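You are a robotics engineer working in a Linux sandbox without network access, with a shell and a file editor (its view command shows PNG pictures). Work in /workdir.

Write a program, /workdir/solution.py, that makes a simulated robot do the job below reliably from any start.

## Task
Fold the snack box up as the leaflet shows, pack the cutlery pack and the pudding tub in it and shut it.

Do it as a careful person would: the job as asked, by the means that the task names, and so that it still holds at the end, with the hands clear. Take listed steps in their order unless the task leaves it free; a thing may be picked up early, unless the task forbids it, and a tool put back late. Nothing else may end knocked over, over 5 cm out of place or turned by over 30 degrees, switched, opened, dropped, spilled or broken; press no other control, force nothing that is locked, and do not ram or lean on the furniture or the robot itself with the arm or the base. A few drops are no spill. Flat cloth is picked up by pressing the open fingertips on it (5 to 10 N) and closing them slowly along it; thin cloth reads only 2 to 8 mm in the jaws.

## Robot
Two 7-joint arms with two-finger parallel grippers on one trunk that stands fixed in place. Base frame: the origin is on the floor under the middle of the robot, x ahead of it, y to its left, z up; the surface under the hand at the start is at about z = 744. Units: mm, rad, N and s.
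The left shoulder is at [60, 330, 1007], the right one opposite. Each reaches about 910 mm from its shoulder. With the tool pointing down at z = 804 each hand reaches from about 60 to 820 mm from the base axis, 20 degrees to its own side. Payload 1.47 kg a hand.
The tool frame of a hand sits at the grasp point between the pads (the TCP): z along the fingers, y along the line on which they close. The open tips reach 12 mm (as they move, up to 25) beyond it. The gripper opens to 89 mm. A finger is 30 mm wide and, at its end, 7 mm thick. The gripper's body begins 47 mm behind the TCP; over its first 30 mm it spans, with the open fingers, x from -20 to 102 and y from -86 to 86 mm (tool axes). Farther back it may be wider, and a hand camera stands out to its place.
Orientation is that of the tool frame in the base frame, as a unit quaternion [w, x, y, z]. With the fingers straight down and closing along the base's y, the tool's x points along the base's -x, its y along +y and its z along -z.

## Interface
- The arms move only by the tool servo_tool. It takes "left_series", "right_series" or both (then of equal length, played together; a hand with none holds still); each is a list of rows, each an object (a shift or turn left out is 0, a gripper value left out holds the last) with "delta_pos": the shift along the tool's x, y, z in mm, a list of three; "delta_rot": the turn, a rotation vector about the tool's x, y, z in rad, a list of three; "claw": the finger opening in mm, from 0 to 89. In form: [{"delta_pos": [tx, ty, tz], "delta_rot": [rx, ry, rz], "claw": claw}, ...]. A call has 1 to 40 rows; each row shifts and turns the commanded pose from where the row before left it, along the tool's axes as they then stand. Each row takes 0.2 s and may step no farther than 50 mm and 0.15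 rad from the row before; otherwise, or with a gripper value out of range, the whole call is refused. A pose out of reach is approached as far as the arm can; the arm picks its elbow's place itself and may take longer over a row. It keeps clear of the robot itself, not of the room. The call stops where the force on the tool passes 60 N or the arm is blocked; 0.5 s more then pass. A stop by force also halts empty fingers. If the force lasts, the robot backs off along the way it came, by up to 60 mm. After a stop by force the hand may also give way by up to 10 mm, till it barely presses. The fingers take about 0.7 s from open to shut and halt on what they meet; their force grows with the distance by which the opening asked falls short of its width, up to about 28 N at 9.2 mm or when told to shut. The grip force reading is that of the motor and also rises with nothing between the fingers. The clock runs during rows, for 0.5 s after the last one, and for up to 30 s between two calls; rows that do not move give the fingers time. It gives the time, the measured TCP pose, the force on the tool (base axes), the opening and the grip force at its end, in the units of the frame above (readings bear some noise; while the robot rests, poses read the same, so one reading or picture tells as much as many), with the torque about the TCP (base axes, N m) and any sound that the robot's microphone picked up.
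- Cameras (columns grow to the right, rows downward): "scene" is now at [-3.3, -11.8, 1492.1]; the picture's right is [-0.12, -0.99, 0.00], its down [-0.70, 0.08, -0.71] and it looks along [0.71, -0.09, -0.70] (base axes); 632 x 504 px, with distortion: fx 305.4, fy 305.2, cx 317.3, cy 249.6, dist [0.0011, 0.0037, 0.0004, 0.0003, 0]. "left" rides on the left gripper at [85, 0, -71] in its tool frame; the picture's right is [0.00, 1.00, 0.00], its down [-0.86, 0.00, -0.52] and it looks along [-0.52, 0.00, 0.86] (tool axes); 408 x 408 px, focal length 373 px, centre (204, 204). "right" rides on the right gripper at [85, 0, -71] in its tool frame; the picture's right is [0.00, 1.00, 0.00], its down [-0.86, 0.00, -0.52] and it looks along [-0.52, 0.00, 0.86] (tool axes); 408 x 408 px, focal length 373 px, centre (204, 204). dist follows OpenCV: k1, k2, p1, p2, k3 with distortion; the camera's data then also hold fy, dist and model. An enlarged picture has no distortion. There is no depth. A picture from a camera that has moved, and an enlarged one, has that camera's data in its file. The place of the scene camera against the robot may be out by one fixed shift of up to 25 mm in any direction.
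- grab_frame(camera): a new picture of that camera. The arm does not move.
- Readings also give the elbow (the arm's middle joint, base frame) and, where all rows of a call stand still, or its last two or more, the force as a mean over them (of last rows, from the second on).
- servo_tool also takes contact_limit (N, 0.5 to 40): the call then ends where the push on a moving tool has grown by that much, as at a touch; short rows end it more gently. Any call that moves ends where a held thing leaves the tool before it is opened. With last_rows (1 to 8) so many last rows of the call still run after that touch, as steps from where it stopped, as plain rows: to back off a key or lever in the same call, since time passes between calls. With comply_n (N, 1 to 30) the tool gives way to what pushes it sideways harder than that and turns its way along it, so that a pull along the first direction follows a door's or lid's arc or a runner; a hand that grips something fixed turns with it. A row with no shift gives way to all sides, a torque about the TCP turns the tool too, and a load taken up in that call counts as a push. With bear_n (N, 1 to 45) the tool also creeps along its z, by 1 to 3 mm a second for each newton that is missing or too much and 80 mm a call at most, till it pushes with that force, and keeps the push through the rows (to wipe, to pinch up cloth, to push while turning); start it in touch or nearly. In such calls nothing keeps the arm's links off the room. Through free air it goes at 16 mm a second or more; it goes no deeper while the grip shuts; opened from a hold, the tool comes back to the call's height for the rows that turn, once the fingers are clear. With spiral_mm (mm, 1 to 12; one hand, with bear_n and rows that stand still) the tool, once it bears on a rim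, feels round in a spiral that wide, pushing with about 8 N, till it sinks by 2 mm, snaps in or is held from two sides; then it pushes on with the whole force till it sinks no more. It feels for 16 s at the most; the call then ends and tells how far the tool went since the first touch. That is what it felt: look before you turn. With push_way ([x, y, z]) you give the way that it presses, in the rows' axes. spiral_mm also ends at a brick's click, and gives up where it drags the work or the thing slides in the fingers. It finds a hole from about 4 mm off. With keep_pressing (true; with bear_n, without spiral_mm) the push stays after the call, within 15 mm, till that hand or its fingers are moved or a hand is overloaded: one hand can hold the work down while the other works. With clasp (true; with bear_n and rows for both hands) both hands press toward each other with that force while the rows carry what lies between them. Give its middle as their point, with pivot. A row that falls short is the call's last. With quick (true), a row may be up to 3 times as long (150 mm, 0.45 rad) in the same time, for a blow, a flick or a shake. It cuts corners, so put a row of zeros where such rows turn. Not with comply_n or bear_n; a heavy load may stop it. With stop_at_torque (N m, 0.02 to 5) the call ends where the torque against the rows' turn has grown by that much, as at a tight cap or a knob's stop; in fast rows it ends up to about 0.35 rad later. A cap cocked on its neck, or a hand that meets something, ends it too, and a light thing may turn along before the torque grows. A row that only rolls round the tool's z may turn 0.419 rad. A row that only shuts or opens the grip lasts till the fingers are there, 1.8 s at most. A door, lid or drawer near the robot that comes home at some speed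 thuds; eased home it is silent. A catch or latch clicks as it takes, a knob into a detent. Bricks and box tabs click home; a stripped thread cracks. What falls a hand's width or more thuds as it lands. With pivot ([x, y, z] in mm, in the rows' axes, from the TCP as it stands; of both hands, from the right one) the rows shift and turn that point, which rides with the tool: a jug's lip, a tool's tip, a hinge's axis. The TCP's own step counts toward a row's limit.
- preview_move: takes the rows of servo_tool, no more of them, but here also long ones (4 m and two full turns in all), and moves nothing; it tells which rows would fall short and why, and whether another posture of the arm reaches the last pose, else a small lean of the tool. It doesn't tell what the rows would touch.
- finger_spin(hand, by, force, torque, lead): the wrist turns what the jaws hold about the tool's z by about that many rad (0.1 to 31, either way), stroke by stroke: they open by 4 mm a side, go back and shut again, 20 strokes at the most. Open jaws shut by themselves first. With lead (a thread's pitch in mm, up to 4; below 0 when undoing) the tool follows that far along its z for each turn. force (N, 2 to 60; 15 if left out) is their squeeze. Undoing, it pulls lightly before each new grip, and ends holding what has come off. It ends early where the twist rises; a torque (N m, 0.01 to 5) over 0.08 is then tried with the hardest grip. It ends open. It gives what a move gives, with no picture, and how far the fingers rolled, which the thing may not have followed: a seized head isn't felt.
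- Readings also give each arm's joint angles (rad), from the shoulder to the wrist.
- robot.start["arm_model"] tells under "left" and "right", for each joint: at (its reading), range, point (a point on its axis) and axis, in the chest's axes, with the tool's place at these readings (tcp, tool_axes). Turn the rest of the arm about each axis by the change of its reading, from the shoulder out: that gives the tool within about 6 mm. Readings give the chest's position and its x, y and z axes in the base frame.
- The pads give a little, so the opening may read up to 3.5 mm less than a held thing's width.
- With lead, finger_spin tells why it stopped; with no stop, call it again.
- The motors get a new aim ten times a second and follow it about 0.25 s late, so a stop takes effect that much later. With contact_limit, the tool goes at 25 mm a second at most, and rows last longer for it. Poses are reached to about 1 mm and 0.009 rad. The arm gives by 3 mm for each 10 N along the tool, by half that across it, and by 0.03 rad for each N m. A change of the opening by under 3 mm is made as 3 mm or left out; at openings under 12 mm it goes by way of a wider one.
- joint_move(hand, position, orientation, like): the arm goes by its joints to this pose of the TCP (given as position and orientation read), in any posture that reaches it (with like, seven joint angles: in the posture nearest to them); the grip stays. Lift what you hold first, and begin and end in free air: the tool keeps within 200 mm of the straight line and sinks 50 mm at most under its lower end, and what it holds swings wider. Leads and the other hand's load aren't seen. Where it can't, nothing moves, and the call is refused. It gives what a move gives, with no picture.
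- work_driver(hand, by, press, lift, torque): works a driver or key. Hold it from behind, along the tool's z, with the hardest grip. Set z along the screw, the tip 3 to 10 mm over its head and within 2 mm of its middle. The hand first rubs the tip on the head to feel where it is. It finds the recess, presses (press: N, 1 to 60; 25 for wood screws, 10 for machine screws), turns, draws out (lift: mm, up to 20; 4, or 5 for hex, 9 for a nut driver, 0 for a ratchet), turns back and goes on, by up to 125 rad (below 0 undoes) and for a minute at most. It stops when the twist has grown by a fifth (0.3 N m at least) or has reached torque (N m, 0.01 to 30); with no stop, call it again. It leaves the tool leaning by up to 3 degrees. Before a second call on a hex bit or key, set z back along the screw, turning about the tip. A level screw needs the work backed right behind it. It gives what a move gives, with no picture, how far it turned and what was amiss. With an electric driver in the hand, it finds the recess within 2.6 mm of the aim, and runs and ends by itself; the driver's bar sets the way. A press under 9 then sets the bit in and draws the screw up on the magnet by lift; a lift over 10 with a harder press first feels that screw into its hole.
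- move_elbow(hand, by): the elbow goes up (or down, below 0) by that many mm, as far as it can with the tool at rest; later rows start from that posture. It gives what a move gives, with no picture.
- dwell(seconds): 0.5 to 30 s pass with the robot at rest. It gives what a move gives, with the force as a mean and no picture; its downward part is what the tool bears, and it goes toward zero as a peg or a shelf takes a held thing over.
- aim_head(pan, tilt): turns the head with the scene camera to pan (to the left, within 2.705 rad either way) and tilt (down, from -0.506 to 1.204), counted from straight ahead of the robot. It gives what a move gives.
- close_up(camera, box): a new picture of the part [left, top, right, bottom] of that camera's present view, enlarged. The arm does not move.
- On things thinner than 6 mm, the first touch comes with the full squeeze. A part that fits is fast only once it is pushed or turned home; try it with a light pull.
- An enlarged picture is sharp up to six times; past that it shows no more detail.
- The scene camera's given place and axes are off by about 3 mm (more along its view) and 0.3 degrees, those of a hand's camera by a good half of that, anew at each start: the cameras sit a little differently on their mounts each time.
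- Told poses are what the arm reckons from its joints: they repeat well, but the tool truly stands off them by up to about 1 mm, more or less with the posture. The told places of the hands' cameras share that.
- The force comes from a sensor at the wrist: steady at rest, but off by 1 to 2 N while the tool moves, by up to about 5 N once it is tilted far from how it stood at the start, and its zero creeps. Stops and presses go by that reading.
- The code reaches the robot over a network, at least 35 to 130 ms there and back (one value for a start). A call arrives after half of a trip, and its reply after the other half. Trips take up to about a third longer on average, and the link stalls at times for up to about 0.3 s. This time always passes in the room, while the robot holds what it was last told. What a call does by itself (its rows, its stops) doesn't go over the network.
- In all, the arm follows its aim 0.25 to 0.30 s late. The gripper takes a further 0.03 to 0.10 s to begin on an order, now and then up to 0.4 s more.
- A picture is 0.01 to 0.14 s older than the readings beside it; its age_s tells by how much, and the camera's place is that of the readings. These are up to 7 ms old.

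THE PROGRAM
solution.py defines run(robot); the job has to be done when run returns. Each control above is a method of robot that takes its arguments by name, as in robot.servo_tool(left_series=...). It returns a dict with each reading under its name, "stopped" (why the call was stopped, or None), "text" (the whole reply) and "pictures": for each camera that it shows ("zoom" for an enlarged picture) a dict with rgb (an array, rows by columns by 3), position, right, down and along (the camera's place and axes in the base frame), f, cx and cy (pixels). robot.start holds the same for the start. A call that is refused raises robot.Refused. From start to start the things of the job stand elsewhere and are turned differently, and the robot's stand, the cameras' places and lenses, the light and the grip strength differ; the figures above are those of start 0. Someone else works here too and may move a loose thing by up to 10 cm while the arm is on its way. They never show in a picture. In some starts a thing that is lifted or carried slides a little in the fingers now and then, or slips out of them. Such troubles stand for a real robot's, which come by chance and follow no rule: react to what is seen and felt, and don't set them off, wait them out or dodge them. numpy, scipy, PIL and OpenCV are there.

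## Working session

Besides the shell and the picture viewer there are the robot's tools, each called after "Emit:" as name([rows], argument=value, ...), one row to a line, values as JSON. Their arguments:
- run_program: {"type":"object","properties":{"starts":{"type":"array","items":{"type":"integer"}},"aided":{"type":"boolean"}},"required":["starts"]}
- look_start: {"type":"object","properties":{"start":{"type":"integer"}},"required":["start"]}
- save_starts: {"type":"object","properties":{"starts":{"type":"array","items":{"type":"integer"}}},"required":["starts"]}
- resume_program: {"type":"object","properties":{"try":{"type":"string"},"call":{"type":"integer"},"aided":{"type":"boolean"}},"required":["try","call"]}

Start 0 reads:
t: 0.0
left_position: [441.4, 139.1, 995.5]
left_orientation: [0.0, 0.0, 1.0, 0.0]
left_wrist_force: [0.0, 0.0, 0.0]
left_ft_torque: [0.0, 0.0, 0.0]
left_gripper_width: 88.8
left_grasp_force: 0.0
left_joint angles: [0.813, -0.171, -0.326, 2.133, -0.059, 1.171, -2.628]
left_elbow: [71.6, 342.1, 1304.1]
right_position: [428.8, -174.6, 1070.9]
right_orientation: [0.001, 0.001, 1.0, 0.0]
right_wrist_force: [0.0, 0.0, 0.0]
right_ft_torque: [0.0, 0.0, 0.0]
right_gripper_width: 88.8
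right_grasp_force: 0.1
right_joint angles: [1.143, -0.342, -0.623, 2.016, -0.201, 1.408, -2.56]
right_elbow: [64.1, -396.0, 1296.8]
chest position: [0.2, 0.1, 1007.0]
chest axes: [[1.0, -0.0005, 0.0], [0.0005, 1.0, 0.0], [0.0, 0.0, 1.0]]
head pan, tilt: [-0.119, 0.778]
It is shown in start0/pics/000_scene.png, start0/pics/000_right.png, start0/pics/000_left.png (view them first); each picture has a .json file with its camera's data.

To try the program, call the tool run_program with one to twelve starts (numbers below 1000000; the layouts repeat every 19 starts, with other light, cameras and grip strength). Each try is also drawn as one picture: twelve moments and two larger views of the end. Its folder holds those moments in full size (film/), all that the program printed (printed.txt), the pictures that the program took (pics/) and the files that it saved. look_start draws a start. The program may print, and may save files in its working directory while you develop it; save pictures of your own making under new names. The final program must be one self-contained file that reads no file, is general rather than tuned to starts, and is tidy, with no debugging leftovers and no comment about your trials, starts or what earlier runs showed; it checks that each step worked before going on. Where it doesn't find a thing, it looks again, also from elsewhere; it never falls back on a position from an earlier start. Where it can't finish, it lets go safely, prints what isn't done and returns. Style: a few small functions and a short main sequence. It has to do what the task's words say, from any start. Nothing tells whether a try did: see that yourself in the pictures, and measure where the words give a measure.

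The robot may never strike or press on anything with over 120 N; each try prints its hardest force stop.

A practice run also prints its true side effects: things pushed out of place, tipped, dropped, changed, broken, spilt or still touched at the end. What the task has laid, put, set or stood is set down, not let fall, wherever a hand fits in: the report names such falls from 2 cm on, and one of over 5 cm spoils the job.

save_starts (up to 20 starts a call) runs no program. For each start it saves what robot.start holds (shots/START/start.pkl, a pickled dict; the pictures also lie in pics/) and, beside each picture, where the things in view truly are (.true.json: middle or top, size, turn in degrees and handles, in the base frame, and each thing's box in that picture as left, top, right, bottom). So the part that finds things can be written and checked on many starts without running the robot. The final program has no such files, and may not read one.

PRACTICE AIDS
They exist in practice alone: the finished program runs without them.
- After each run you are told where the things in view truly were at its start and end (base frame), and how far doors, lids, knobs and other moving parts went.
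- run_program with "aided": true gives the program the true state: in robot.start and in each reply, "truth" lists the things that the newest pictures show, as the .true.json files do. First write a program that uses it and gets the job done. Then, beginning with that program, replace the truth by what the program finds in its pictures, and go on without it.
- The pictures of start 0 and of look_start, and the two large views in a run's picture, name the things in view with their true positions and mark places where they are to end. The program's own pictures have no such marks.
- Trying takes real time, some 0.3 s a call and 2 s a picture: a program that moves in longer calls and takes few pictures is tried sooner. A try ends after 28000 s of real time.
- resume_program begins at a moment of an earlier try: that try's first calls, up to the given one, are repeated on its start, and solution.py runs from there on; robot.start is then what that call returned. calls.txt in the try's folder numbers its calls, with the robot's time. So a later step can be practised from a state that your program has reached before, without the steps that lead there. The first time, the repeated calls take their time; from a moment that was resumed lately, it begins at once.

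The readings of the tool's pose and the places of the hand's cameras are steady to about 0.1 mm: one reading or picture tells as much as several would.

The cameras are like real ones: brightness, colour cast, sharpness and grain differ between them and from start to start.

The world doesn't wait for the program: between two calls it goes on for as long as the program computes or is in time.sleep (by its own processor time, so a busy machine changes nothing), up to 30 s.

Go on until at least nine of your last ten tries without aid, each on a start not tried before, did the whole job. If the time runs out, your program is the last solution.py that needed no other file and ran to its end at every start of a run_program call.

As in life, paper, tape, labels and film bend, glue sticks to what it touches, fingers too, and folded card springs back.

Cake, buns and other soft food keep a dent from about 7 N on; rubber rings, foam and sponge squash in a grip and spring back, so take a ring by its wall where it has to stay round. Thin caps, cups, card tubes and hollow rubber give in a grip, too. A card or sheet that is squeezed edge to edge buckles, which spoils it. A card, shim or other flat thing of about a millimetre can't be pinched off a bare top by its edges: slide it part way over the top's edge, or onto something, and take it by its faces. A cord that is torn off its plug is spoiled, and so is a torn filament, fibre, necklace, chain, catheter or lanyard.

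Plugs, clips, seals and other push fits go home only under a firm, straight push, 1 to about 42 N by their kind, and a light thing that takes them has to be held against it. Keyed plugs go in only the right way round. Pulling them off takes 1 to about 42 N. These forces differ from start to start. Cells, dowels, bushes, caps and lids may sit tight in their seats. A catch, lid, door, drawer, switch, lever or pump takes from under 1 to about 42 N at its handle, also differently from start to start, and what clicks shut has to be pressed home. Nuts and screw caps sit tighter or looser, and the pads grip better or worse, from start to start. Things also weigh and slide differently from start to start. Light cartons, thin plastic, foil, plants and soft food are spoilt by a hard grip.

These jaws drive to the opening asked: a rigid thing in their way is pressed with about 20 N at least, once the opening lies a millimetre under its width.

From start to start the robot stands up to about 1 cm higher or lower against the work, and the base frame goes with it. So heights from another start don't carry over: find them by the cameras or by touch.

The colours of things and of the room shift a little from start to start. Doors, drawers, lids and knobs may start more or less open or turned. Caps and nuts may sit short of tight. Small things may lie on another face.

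```bash
cd /workdir; ls -laR . | head -50; cat start0/pics/*.json
```

```text
.:
total 16
drwxr-xr-x  4 agent agent 4096 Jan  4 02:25 .
drwxr-xr-x 22 root  root  4096 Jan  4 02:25 ..
drwxr-xr-x  2 agent agent 4096 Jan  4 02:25 pics
drwxr-xr-x  3 agent agent 4096 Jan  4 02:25 start0

./pics:
total 8
drwxr-xr-x 2 agent agent 4096 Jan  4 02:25 .
drwxr-xr-x 4 agent agent 4096 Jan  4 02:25 ..

./start0:
total 12
drwxr-xr-x 3 agent agent 4096 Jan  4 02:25 .
drwxr-xr-x 4 agent agent 4096 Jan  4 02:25 ..
drwxr-xr-x 2 agent agent 4096 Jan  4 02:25 pics

./start0/pics:
total 840
drwxr-xr-x 2 agent agent   4096 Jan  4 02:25 .
drwxr-xr-x 3 agent agent   4096 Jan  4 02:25 ..
-rw-r--r-- 1 agent agent    194 Jan  1  1970 000_left.json
-rw-r--r-- 1 agent agent 213152 Jan  1  1970 000_left.png
-rw-r--r-- 1 agent agent    193 Jan  1  1970 000_right.json
-rw-r--r-- 1 agent agent 230870 Jan  1  1970 000_right.png
-rw-r--r-- 1 agent agent    273 Jan  1  1970 000_scene.json
-rw-r--r-- 1 agent agent 387331 Jan  1  1970 000_scene.png
{"position": [356.3, 139.0, 1065.4], "right": [0.0024, 1.0, 0.0008], "down": [0.8557, -0.0025, 0.5175], "along": [0.5175, -0.0006, -0.8557], "f": 372.7, "cx": 204.0, "cy": 204.0, "age_s": 0.039}{"position": [343.7, -174.7, 1139.7], "right": [0.0028, 1.0, 0.0001], "down": [0.8548, -0.0024, 0.519], "along": [0.519, -0.0013, -0.8548], "f": 372.7, "cx": 204.0, "cy": 204.0, "age_s": 0.043}{"position": [-3.3, -11.8, 1492.1], "right": [-0.1194, -0.9928, 0.0], "down": [-0.6969, 0.0838, -0.7123], "along": [0.7072, -0.0851, -0.7019], "f": 305.4, "cx": 317.3, "cy": 249.6, "fy": 305.2, "dist": [0.0011, 0.0037, 0.0004, 0.0003, 0], "model": "radial", "age_s": 0.029}
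```

View /workdir/start0/pics/000_scene.png

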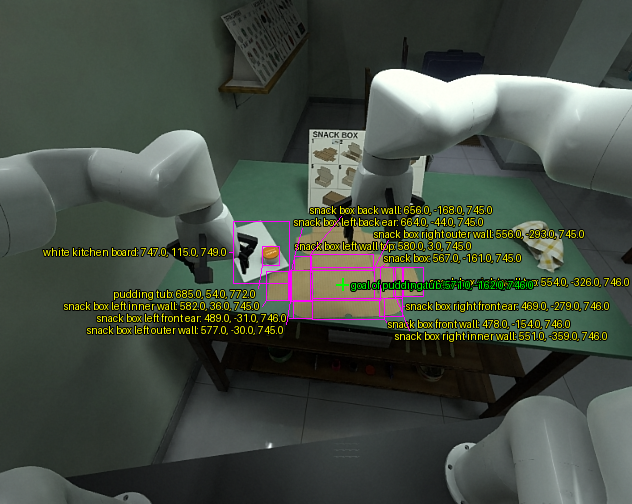

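View /workdir/start0/pics/000_right.png

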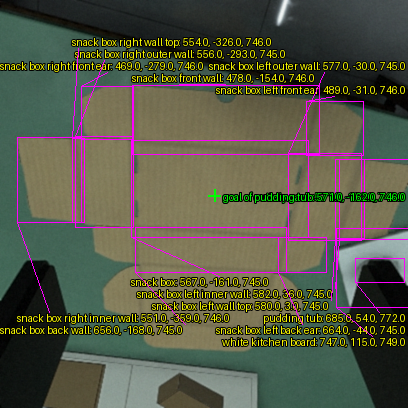

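View /workdir/start0/pics/000_left.png

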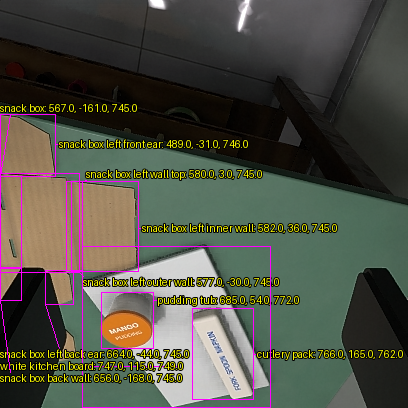

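Emit:
save_starts(starts=[0,1,2,3,4,5,6,7,8,9,10,11,12,13,14,15,16,17,18])

```text
shots/0: start.pkl, pics/000_scene.true.json, pics/000_right.true.json, pics/000_left.true.json
shots/1: start.pkl, pics/000_scene.true.json, pics/000_right.true.json, pics/000_left.true.json
shots/2: start.pkl, pics/000_scene.true.json, pics/000_right.true.json, pics/000_left.true.json
shots/3: start.pkl, pics/000_scene.true.json, pics/000_right.true.json, pics/000_left.true.json
shots/4: start.pkl, pics/000_scene.true.json, pics/000_right.true.json, pics/000_left.true.json
shots/5: start.pkl, pics/000_scene.true.json, pics/000_right.true.json, pics/000_left.true.json
shots/6: start.pkl, pics/000_scene.true.json, pics/000_right.true.json, pics/000_left.true.json
shots/7: start.pkl, pics/000_scene.true.json, pics/000_right.true.json, pics/000_left.true.json
shots/8: start.pkl, pics/000_scene.true.json, pics/000_right.true.json, pics/000_left.true.json
shots/9: start.pkl, pics/000_scene.true.json, pics/000_right.true.json, pics/000_left.true.json
shots/10: start.pkl, pics/000_scene.true.json, pics/000_right.true.json, pics/000_left.true.json
shots/11: start.pkl, pics/000_scene.true.json, pics/000_right.true.json, pics/000_left.true.json
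shots/12: start.pkl, pics/000_scene.true.json, pics/000_right.true.json, pics/000_left.true.json
shots/13: start.pkl, pics/000_scene.true.json, pics/000_right.true.json, pics/000_left.true.json
shots/14: start.pkl, pics/000_scene.true.json, pics/000_right.true.json, pics/000_left.true.json
shots/15: start.pkl, pics/000_scene.true.json, pics/000_right.true.json, pics/000_left.true.json
shots/16: start.pkl, pics/000_scene.true.json, pics/000_right.true.json, pics/000_left.true.json
shots/17: start.pkl, pics/000_scene.true.json, pics/000_right.true.json, pics/000_left.true.json
shots/18: start.pkl, pics/000_scene.true.json, pics/000_right.true.json, pics/000_left.true.json
```

```bash
cd /workdir; ls -R shots | head -30; cat shots/0/pics/*scene.true.json; nproc; free -g; python3 -c "import mujoco" ; pip list 2>/dev/null
```

```text
shots:
0
1
10
11
12
13
14
15
16
17
18
2
3
4
5
6
7
8
9

shots/0:
pics
start.pkl

shots/0/pics:
000_left.json
000_left.png
000_left.true.json
000_right.json
{"time_s": 0.0, "things": [{"name": "snack box", "centre": [567.0, -161.0, 745.0], "size": [201.0, 117.0, 2.0], "yaw": -94.0, "tilt": 0, "foot_top_z": [744.0, 747.0], "box": [310, 267, 380, 300]}, {"name": "cutlery pack", "centre": [766.0, 165.0, 762.0], "size": [165.0, 32.0, 17.0], "yaw": -161.0, "tilt": 0, "foot_top_z": [752.0, 771.0]}, {"name": "snack box inside", "top": [571.0, -162.0, 746.0], "size": [162.0, 91.0], "yaw": -94.0}, {"name": "pudding tub", "centre": [685.0, 54.0, 772.0], "size": [56.0, 56.0, 36.0], "yaw": 111.0, "tilt": 0, "foot_top_z": [754.0, 790.0], "box": [262, 246, 279, 265]}, {"name": "snack box left inner wall", "centre": [582.0, 36.0, 745.0], "handles": [[584.0, 59.0, 745.0]], "moves": "turns", "axis": [1.0, -0.08, 0.0], "pivot": [580.0, 6.0, 745.0], "now": 0.0, "shut_open":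 [90.0, 0.0], "box": [266, 271, 289, 300]}, {"name": "snack box left front ear", "centre": [489.0, -31.0, 746.0], "handles": [[494.0, -10.0, 746.0]], "moves": "turns", "axis": [1.0, -0.08, 0.0], "pivot": [485.0, -56.0, 746.0], "now": -0.0, "shut_open": [90.0, 0.0], "box": [293, 300, 312, 318]}, {"name": "snack box left wall top", "centre": [580.0, 3.0, 745.0], "moves": "turns", "axis": [1.0, -0.08, 0.0], "pivot": [579.0, 1.0, 745.0], "now": -0.1, "shut_open": [90.0, 0.0], "box": [288, 271, 291, 300]}, {"name": "snack box front wall", "centre": [478.0, -154.0, 746.0], "moves": "turns", "axis": [0.08, 1.0, 0.0], "pivot": [508.0, -157.0, 746.0], "now": -0.0, "shut_open": [90.0, 0.0], "box": [312, 298, 384, 319]}, {"name": "snack box left outer wall", "centre": [577.0, -30.0, 745.0], "moves": "turns", "axis": [1.0, -0.08, 0.0], "pivot": [575.0, -61.0, 745.0], "now": -0.0, "shut_open": [90.0, 0.0], "box": [290, 270, 312, 301]}, {"name": "snack box right front ear", "centre": [469.0, -279.0, 746.0], "handles": [[472.0, -299.0, 746.0]], "moves": "turns", "axis": [-1.0, 0.08, 0.0], "pivot": [469.0, -253.0, 746.0], "now": -0.0, "shut_open": [90.0, 0.0], "box": [379, 298, 402, 316]}, {"name": "snack box right outer wall", "centre": [556.0, -293.0, 745.0], "moves": "turns", "axis": [-1.0, 0.08, 0.0], "pivot": [559.0, -262.0, 745.0], "now": 0.0, "shut_open": [90.0, 0.0], "box": [374, 267, 402, 298]}, {"name": "snack box right wall top", "centre": [554.0, -326.0, 746.0], "moves": "turns", "axis": [-1.0, 0.08, 0.0], "pivot": [554.0, -324.0, 746.0], "now": -0.0, "shut_open": [90.0, 0.0], "box": [393, 267, 403, 296]}, {"name": "snack box left back ear", "centre": [664.0, -44.0, 745.0], "handles": [[662.0, -24.0, 745.0]], "moves": "turns", "axis": [1.0, -0.08, 0.0], "pivot": [664.0, -70.0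, 745.0], "now": 0.0, "shut_open": [90.0, 0.0], "box": [294, 256, 311, 270]}, {"name": "snack box right inner wall", "centre": [551.0, -359.0, 746.0], "handles": [[550.0, -382.0, 745.0]], "moves": "turns", "axis": [-1.0, 0.08, 0.0], "pivot": [554.0, -329.0, 746.0], "now": -0.0, "shut_open": [90.0, 0.0], "box": [395, 267, 423, 296]}, {"name": "white kitchen board", "centre": [747.0, 115.0, 749.0], "size": [150.0, 260.0, 8.0], "yaw": 111.0, "tilt": 0, "foot_top_z": [744.0, 754.0], "box": [233, 221, 289, 283]}, {"name": "snack box back wall", "centre": [656.0, -168.0, 745.0], "moves": "turns", "axis": [-0.08, -1.0, 0.0], "pivot": [625.0, -166.0, 745.0], "now": 0.1, "shut_open": [90.0, 0.0], "box": [310, 254, 373, 270]}]}2
               total        used        free      shared  buff/cache   available
Mem:               3           0           3           0           0           3
Swap:              0           0           0
```

```bash
cd /workdir; python3 -c "
from PIL import Image
W=Image.new('RGB',(632*3,504*3))
for k in range(2):
  for i in range(9):
    W.paste(Image.open(f'shots/{i+1+9*k}/pics/000_scene.png'),(632*(i%3),504*(i//3)))
  W.save(f'm{k}.png')
"
```

```text
(no output)
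```

View /workdir/m0.png

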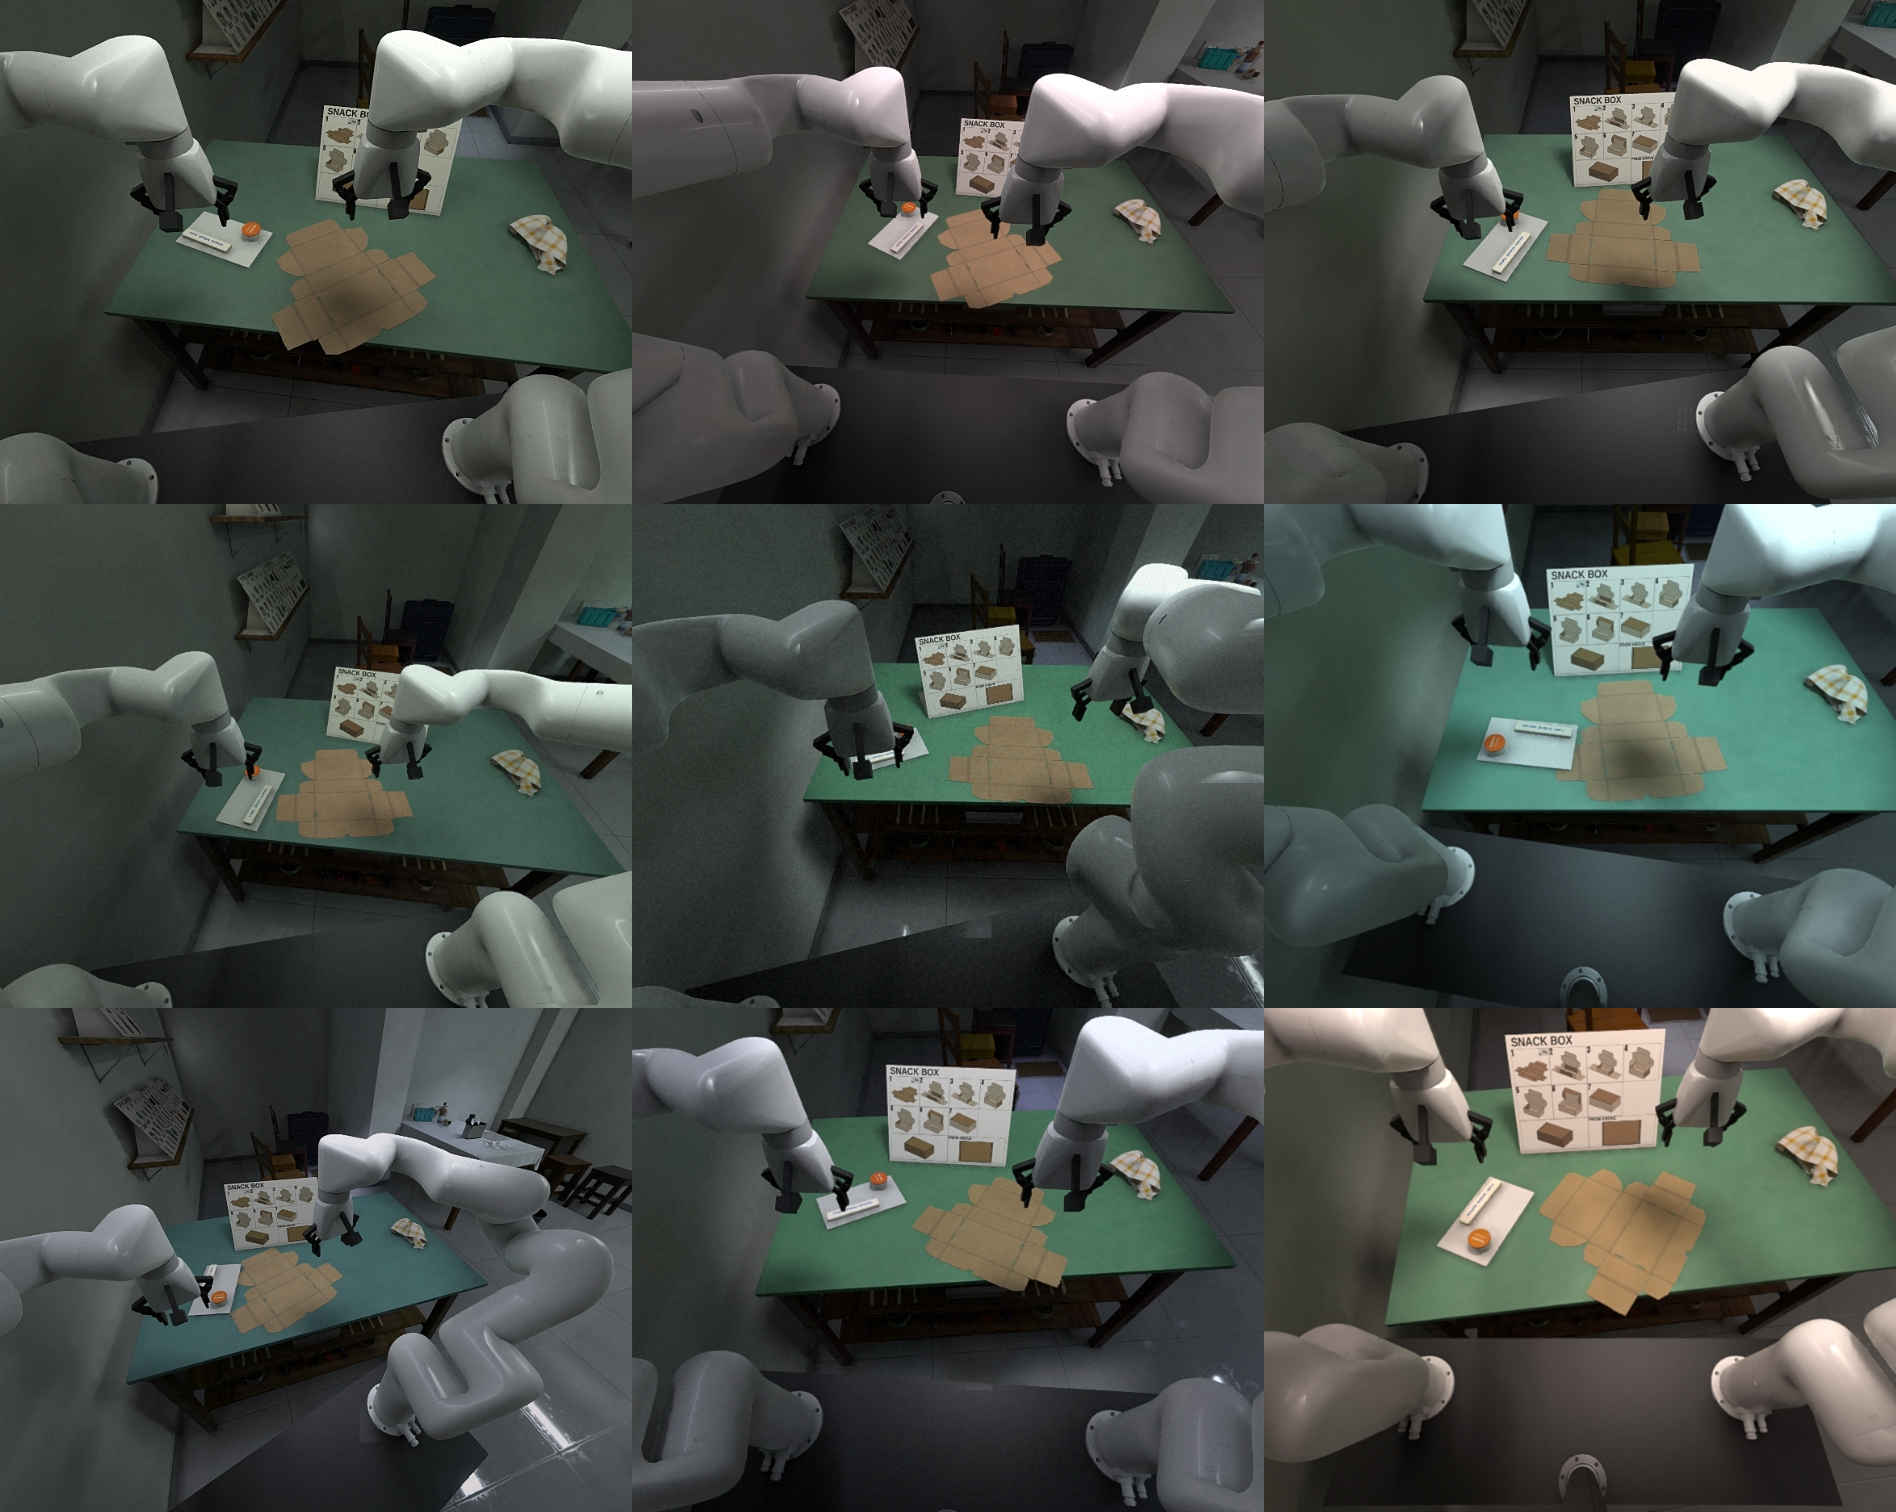

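View /workdir/m1.png

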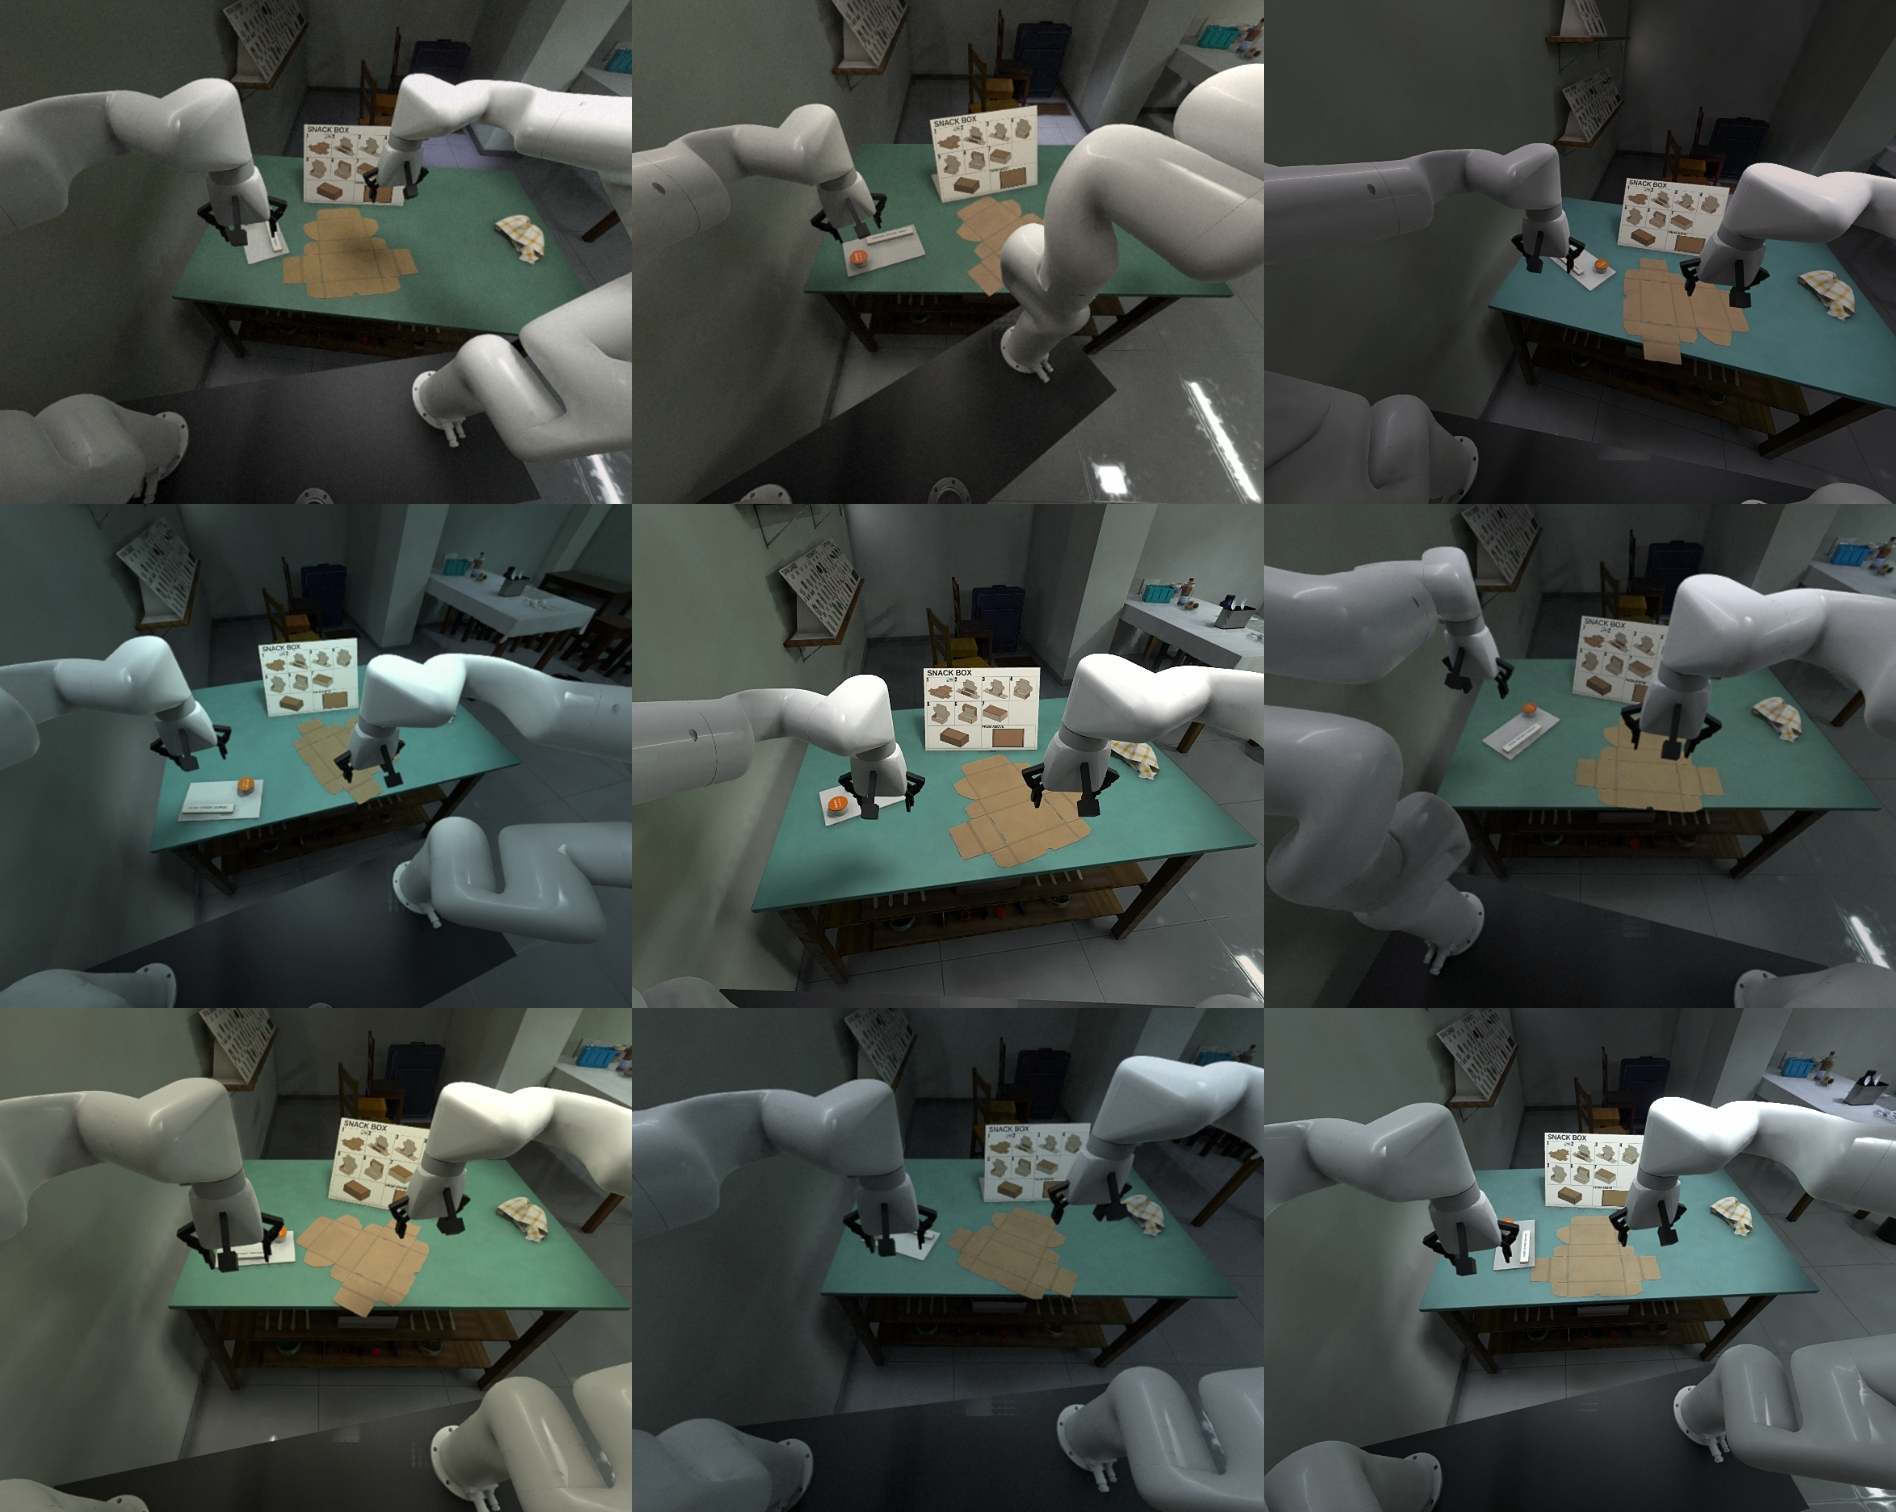

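```bash
cd /workdir; cat > solution.py <<'E'
import json
def run(robot):
    print(json.dumps(robot.start.get('truth')))
    def cu(c,b):
        r=robot.close_up(camera=c,box=b); return r
    r=cu('scene',[235,10,405,155])
    print(r['text'], r.keys(), r['pictures']['zoom']['rgb'].shape)
    cu('scene',[240,30,325,95])
    cu('scene',[320,25,405,90])
    cu('scene',[245,70,330,135])
    cu('scene',[315,70,400,145])
    cu('scene',[265,150,455,315])
    cu('scene',[100,50,230,170])
    cu('scene',[370,40,500,160])
    r=robot.grab_frame(camera='right')
    print(r['text'])
    r=robot.servo_tool(left_series=[{'delta_pos':[0,0,1],'claw':0}])
    print(r['text'], r.keys(), r['pictures'].keys())
    print(json.dumps(r.get('truth')))
E
```

```text
(no output)
```

Emit:
run_program(starts=[9], aided=true)

```text
start 9: the program ran to its end; ended at 2 s after 10 calls; force stops 0; side effects: none; picture: runs/002_start9/film.png
truly, at the start (base frame, mm): snack box middle [439.0, -170.0, 742.0], turned -31.0 degrees; cutlery pack middle [537.0, 278.0, 758.0], turned 154.0 degrees; snack box inside top [441.0, -166.0, 743.0], turned -31.0 degrees; pudding tub middle [401.0, 256.0, 767.0], turned 66.0 degrees; snack box right outer wall middle [553.0, -237.0, 742.0], turned to -0.0 degrees (shut 90.0, open 0.0); snack box right wall top middle [581.0, -254.0, 742.0], turned to -0.0 degrees (shut 90.0, open 0.0); snack box right front ear middle [501.0, -309.0, 742.0], turned to -0.0 degrees (shut 90.0, open 0.0); snack box right back ear middle [591.0, -158.0, 742.0], turned to 0.0 degrees (shut 90.0, open 0.0); snack box right inner wall middle [609.0, -271.0, 742.0], turned to 0.0 degrees (shut 90.0, open 0.0); snack box front wall middle [393.0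, -247.0, 742.0], turned to 0.0 degrees (shut 90.0, open 0.0); white kitchen board middle [489.0, 255.0, 745.0], turned 66.0 degrees; snack box back wall middle [485.0, -93.0, 742.0], turned to -0.0 degrees (shut 90.0, open 0.0); snack box right lid wing middle [630.0, -75.0, 742.0], turned to 0.0 degrees (shut 90.0, open 0.0); snack box lid middle [530.0, -17.0, 742.0], turned to 0.0 degrees (shut 90.0, open 0.0); snack box left outer wall middle [326.0, -102.0, 742.0], turned to -0.0 degrees (shut 90.0, open 0.0); snack box left front ear middle [287.0, -182.0, 742.0], turned to -0.0 degrees (shut 90.0, open 0.0)
truly, at the end (base frame, mm): snack box middle [439.0, -170.0, 742.0], turned -31.0 degrees; cutlery pack middle [537.0, 278.0, 758.0], turned 154.0 degrees; snack box inside top [441.0, -166.0, 743.0], turned -31.0 degrees; pudding tub middle [401.0, 256.0, 767.0], turned 66.0 degrees; snack box right outer wall middle [553.0, -237.0, 742.0], turned to -0.0 degrees (shut 90.0, open 0.0); snack box right wall top middle [581.0, -254.0, 742.0], turned to -0.0 degrees (shut 90.0, open 0.0); snack box right front ear middle [501.0, -309.0, 742.0], turned to -0.0 degrees (shut 90.0, open 0.0); snack box right back ear middle [591.0, -158.0, 742.0], turned to 0.0 degrees (shut 90.0, open 0.0); snack box right inner wall middle [609.0, -271.0, 742.0], turned to 0.0 degrees (shut 90.0, open 0.0); snack box front wall middle [393.0, -247.0, 742.0], turned to 0.0 degrees (shut 90.0, open 0.0); white kitchen board middle [489.0, 255.0, 745.0], turned 66.0 degrees; snack box back wall middle [485.0, -93.0, 742.0], turned to -0.0 degrees (shut 90.0, open 0.0); snack box right lid wing middle [630.0, -75.0, 742.0], turned to 0.0 degrees (shut 90.0, open 0.0); snack box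 lid middle [530.0, -17.0, 742.0], turned to 0.0 degrees (shut 90.0, open 0.0); snack box left outer wall middle [326.0, -102.0, 742.0], turned to -0.0 degrees (shut 90.0, open 0.0); snack box left front ear middle [287.0, -182.0, 742.0], turned to -0.0 degrees (shut 90.0, open 0.0)
truly, parts that move: snack box right outer wall turns from 90 (shut) to 0 (open) degrees: -0 at the start, -0 to -0 on the way, -0 at the end; snack box right wall top turns from 90 (shut) to 0 (open) degrees: -0 at the start, -0 to -0 on the way, -0 at the end; snack box right front ear turns from 90 (shut) to 0 (open) degrees: -0 at the start, -0 to -0 on the way, -0 at the end; snack box right back ear turns from 90 (shut) to 0 (open) degrees: 0 at the start, 0 to 0 on the way, 0 at the end; snack box right inner wall turns from 90 (shut) to 0 (open) degrees: 0 at the start, 0 to 0 on the way, 0 at the end; snack box front wall turns from 90 (shut) to 0 (open) degrees: 0 at the start, 0 to 0 on the way, 0 at the end; snack box back wall turns from 90 (shut) to 0 (open) degrees: -0 at the start, -0 to -0 on the way, -0 at the end; snack box right lid wing turns from 90 (shut) to 0 (open) degrees: 0 at the start, 0 to 0 on the way, 0 at the end
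56.0, 767.0], "size": [56.0, 56.0, 36.0], "yaw": 66.0, "tilt": 0, "foot_top_z": [749.0, 785.0]}, {"name": "snack box right outer wall", "centre": [553.0, -237.0, 742.0], "moves": "turns", "axis": [-0.51, -0.86, 0.0], "pivot": [526.0, -221.0, 742.0], "now": -0.0, "shut_open": [90.0, 0.0]}, {"name": "snack box right wall top", "centre": [581.0, -254.0, 742.0], "moves": "turns", "axis": [-0.51, -0.86, 0.0], "pivot": [579.0, -253.0, 742.0], "now": -0.0, "shut_open": [90.0, 0.0]}, {"name": "snack box right front ear", "centre": [501.0, -309.0, 742.0], "handles": [[521.0, -316.0, 742.0]], "moves": "turns", "axis": [-0.51, -0.86, 0.0], "pivot": [478.0, -297.0, 742.0], "now": -0.0, "shut_open": [90.0, 0.0]}, {"name": "snack box right back ear", "centre": [591.0, -158.0, 742.0], "handles": [[607.0, -172.0, 742.0]], "moves": "turns", "axis": [-0.51, -0.86, 0.0], "pivot": [570.0, -143.0, 742.0], "now": 0.0, "shut_open": [90.0, 0.0]}, {"name": "snack box right inner wall", "centre": [609.0, -271.0, 742.0], "handles": [[629.0, -283.0, 742.0]], "moves": "turns", "axis": [-0.51, -0.86, 0.0], "pivot": [583.0, -255.0, 742.0], "now": 0.0, "shut_open": [90.0, 0.0]}, {"name": "snack box front wall", "centre": [393.0, -247.0, 742.0], "moves": "turns", "axis": [-0.86, 0.51, 0.0], "pivot": [409.0, -220.0, 742.0], "now": 0.0, "shut_open": [90.0, 0.0]}, {"name": "white kitchen board", "centre": [489.0, 255.0, 745.0], "size": [150.0, 260.0, 8.0], "yaw": 66.0, "tilt": 0, "foot_top_z": [741.0, 749.0]}, {"name": "snack box back wall", "centre": [485.0, -93.0, 742.0], "moves": "turns", "axis": [0.86, -0.51, 0.0], "pivot": [469.0, -120.0, 742.0], "now": -0.0, "shut_open": [90.0, 0.0]}, {"name": "snack box right lid wing", "centre": [630.0, -75.0, 742.0], "handles": [[656.0, -76.0, 742.0]], "moves": "turns",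 "axis": [-0.51, -0.86, 0.0], "pivot": [609.0, -65.0, 742.0], "now": 0.0, "shut_open": [90.0, 0.0]}, {"name": "snack box lid", "centre": [530.0, -17.0, 742.0], "moves": "turns", "axis": [0.86, -0.51, 0.0], "pivot": [501.0, -66.0, 742.0], "now": 0.0, "shut_open": [90.0, 0.0]}, {"name": "snack box left outer wall", "centre": [326.0, -102.0, 742.0], "moves": "turns", "axis": [0.51, 0.86, 0.0], "pivot": [352.0, -118.0, 742.0], "now": -0.0, "shut_open": [90.0, 0.0]}, {"name": "snack box left front ear", "centre": [287.0, -182.0, 742.0], "handles": [[272.0, -168.0, 742.0]], "moves": "turns", "axis": [0.51, 0.86, 0.0], "pivot": [308.0, -197.0, 742.0], "now": -0.0, "shut_open": [90.0, 0.0]}]
```

```bash
cd /workdir; ls -R runs/002_start9; cat runs/002_start9/calls.txt; cut -c1-1500 runs/002_start9/printed.txt | sed -n 2,80p | cut -c1-600
```

```text
runs/002_start9:
calls.txt
film
film.png
pics
printed.txt
solution.py

runs/002_start9/film:
00_0s.png
01_0s.png
02_0s.png
03_0s.png
04_0s.png
05_0s.png
06_2s.png
07_2s.png
08_2s.png
09_2s.png
10_2s.png
11_2s.png

runs/002_start9/pics:
000_left.json
000_left.png
000_right.json
000_right.png
000_scene.json
000_scene.png
001_zoom.json
001_zoom.png
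002_zoom.json
002_zoom.png
003_zoom.json
003_zoom.png
004_zoom.json
004_zoom.png
005_zoom.json
005_zoom.png
006_zoom.json
006_zoom.png
007_zoom.json
007_zoom.png
008_zoom.json
008_zoom.png
009_right.json
009_right.png
1 0.1 s close_up
2 0.1 s close_up
3 0.2 s close_up
4 0.3 s close_up
5 0.4 s close_up
6 0.4 s close_up
7 0.5 s close_up
8 0.6 s close_up
9 0.7 s grab_frame
10 2.1 s servo_tool
3.48 times; it has an f, cx and cy of its own dict_keys(['stopped', 'text', '3.48 times; it has an f, cx and cy of its own', 'truth', 'pictures']) (504, 632, 3)
taken
t: 2.1
left_position: [440.1, 240.3, 1021.4]
left_orientation: [0.0, 0.0, 1.0, 0.0]
left_wrist_force: [-0.1, 0.2, -0.2]
left_ft_torque: [-0.02, -0.01, 0.0]
left_gripper_width: 0.0
left_grasp_force: 22.9
left_joint angles: [0.36, -0.298, -0.112, 2.187, -0.035, 1.25, -2.878]
left_elbow: [28.0, 347.9, 1302.1]
right_position: [517.3, -224.5, 990.4]
right_orientation: [0.0, 0.0, 1.0, 0.0]
right_wrist_force: [0.1, 0.1, -0.1]
right_ft_torque: [-0.01, 0.01, 0.0]
right_gripper_width: 88.7
right_grasp_force: 0.0
right_joint angles: [1.895, -0.527, -1.431, 1.962, -0.543, 1.302, -2.498]
right_elbow: [154.0, -447.0, 1263.9]
left joints allow a turn about the tool's z of: [0.175, -6.283]
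chest position: [-0.0, -0.1, 1007.1]
chest axes: [[1.0, 0.0, 0.0], [0.0, 1.0, 0.0], [0.0, 0.0, 1.0]]
head pan, tilt: [0.003, 1.068] dict_keys(['stopped', 'text', 't', 'left_position', 'left_orientation', 'left_wrist_force', 'left_ft_torque', 'left_gripper_width', 'left_grasp_force', 'left_joint angles', 'left_elbow', 'right_position', 'right_orientation', 'right_wrist_force', 'right_ft_torque', 'right_gripper_width', 'right_grasp_force', 'right_joint angles', 'right_elbow', "left joints allow a turn about the tool's z of", 'chest position', 'chest axes', 'head pan, tilt', 'truth', 'pictures']) dict_keys([])
[{"name": "snack box", "centre": [439.0, -170.0, 742.0], "size": [201.0, 117.0, 2.0], "yaw": -31.0, "tilt": 0, "foot_top_z": [741.0, 743.0]}, {"name": "cutlery pack", "centre": [537.0, 278.0, 758.0], "size": [165.0, 32.0, 17.0], "yaw": 154.0, "tilt": 0, "foot_top_z": [749.0, 766.0]}, {"name": "snack box inside", "top": [441.0, -166.0, 743.0], "size": [162.0, 91.0], "yaw": -31.0}, {"name": "pudding tub", "centre": [401.0, 256.0, 767.0], "size": [56.0, 56.0, 36.0], "yaw": 66.0, "tilt": 0, "foot_top_z": [749.0, 785.0]}, {"name": "snack box right outer wall", "centre": [553.0, -237.0, 742.0], "mov
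```

View /workdir/runs/002_start9/film.png

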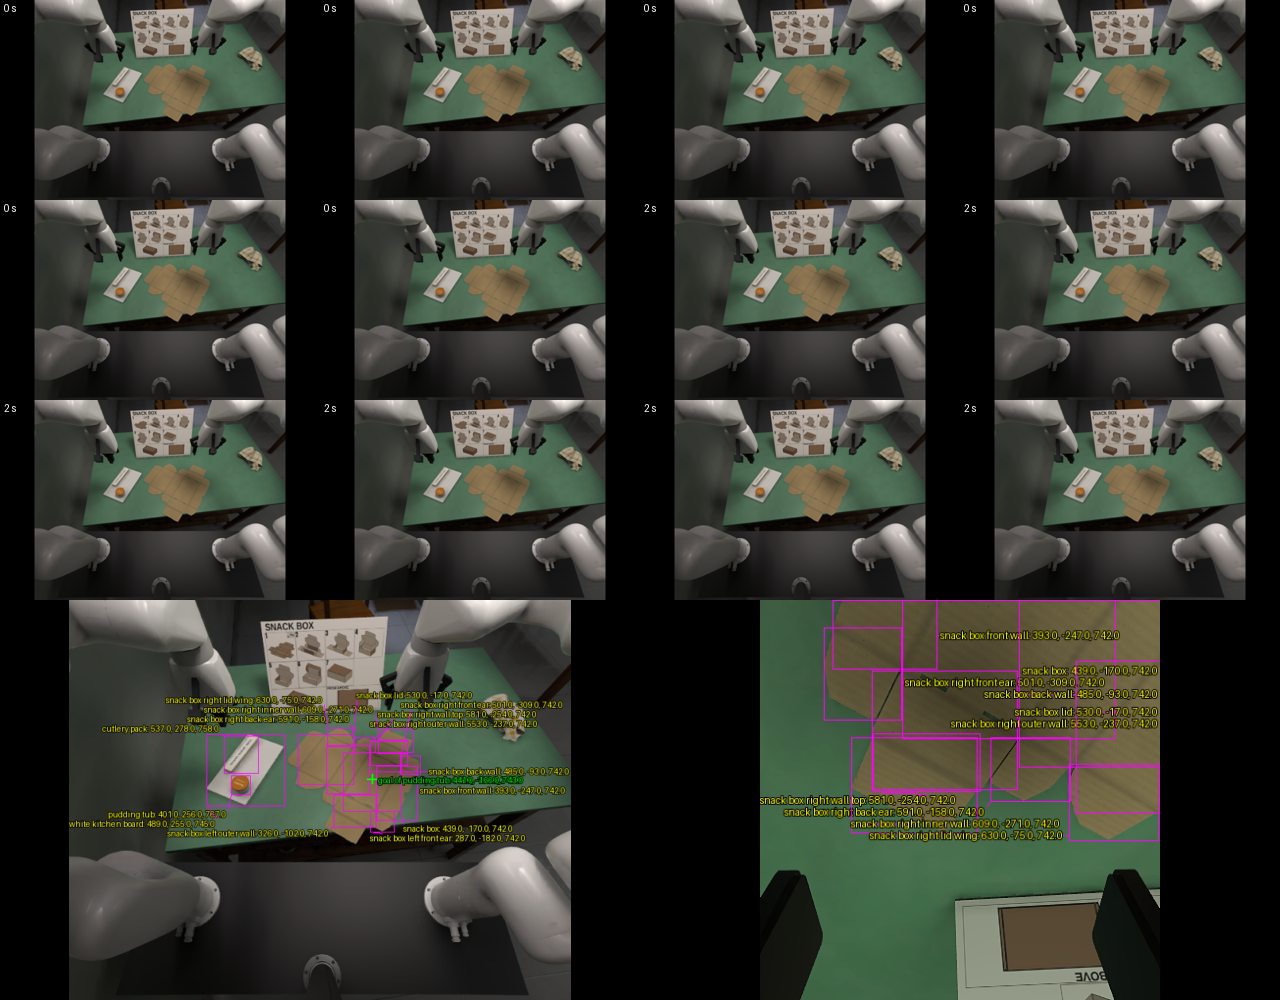

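```bash
cd /workdir; cat > mont.py <<'E'
import sys,glob
from PIL import Image, ImageDraw
def mont(files,out,cols=3,w=None):
    ims=[Image.open(f).convert('RGB') for f in files]
    if w: ims=[i.resize((w,int(i.height*w/i.width))) for i in ims]
    W=max(i.width for i in ims);H=max(i.height for i in ims)
    M=Image.new('RGB',(W*min(cols,len(ims)),H*((len(ims)+cols-1)//cols)))
    for k,i in enumerate(ims):
        ImageDraw.Draw(i).text((2,2),files[k].split('/')[-1],fill=(255,255,0))
        M.paste(i,(W*(k%cols),H*(k//cols)))
    M.save(out)
if __name__=='__main__':
    mont(sys.argv[3:],'m.png',int(sys.argv[1]),int(sys.argv[2]) or None)
E
python3 mont.py 3 0 runs/002_start9/pics/00[1-8]_zoom.png
```

```text
(no output)
```

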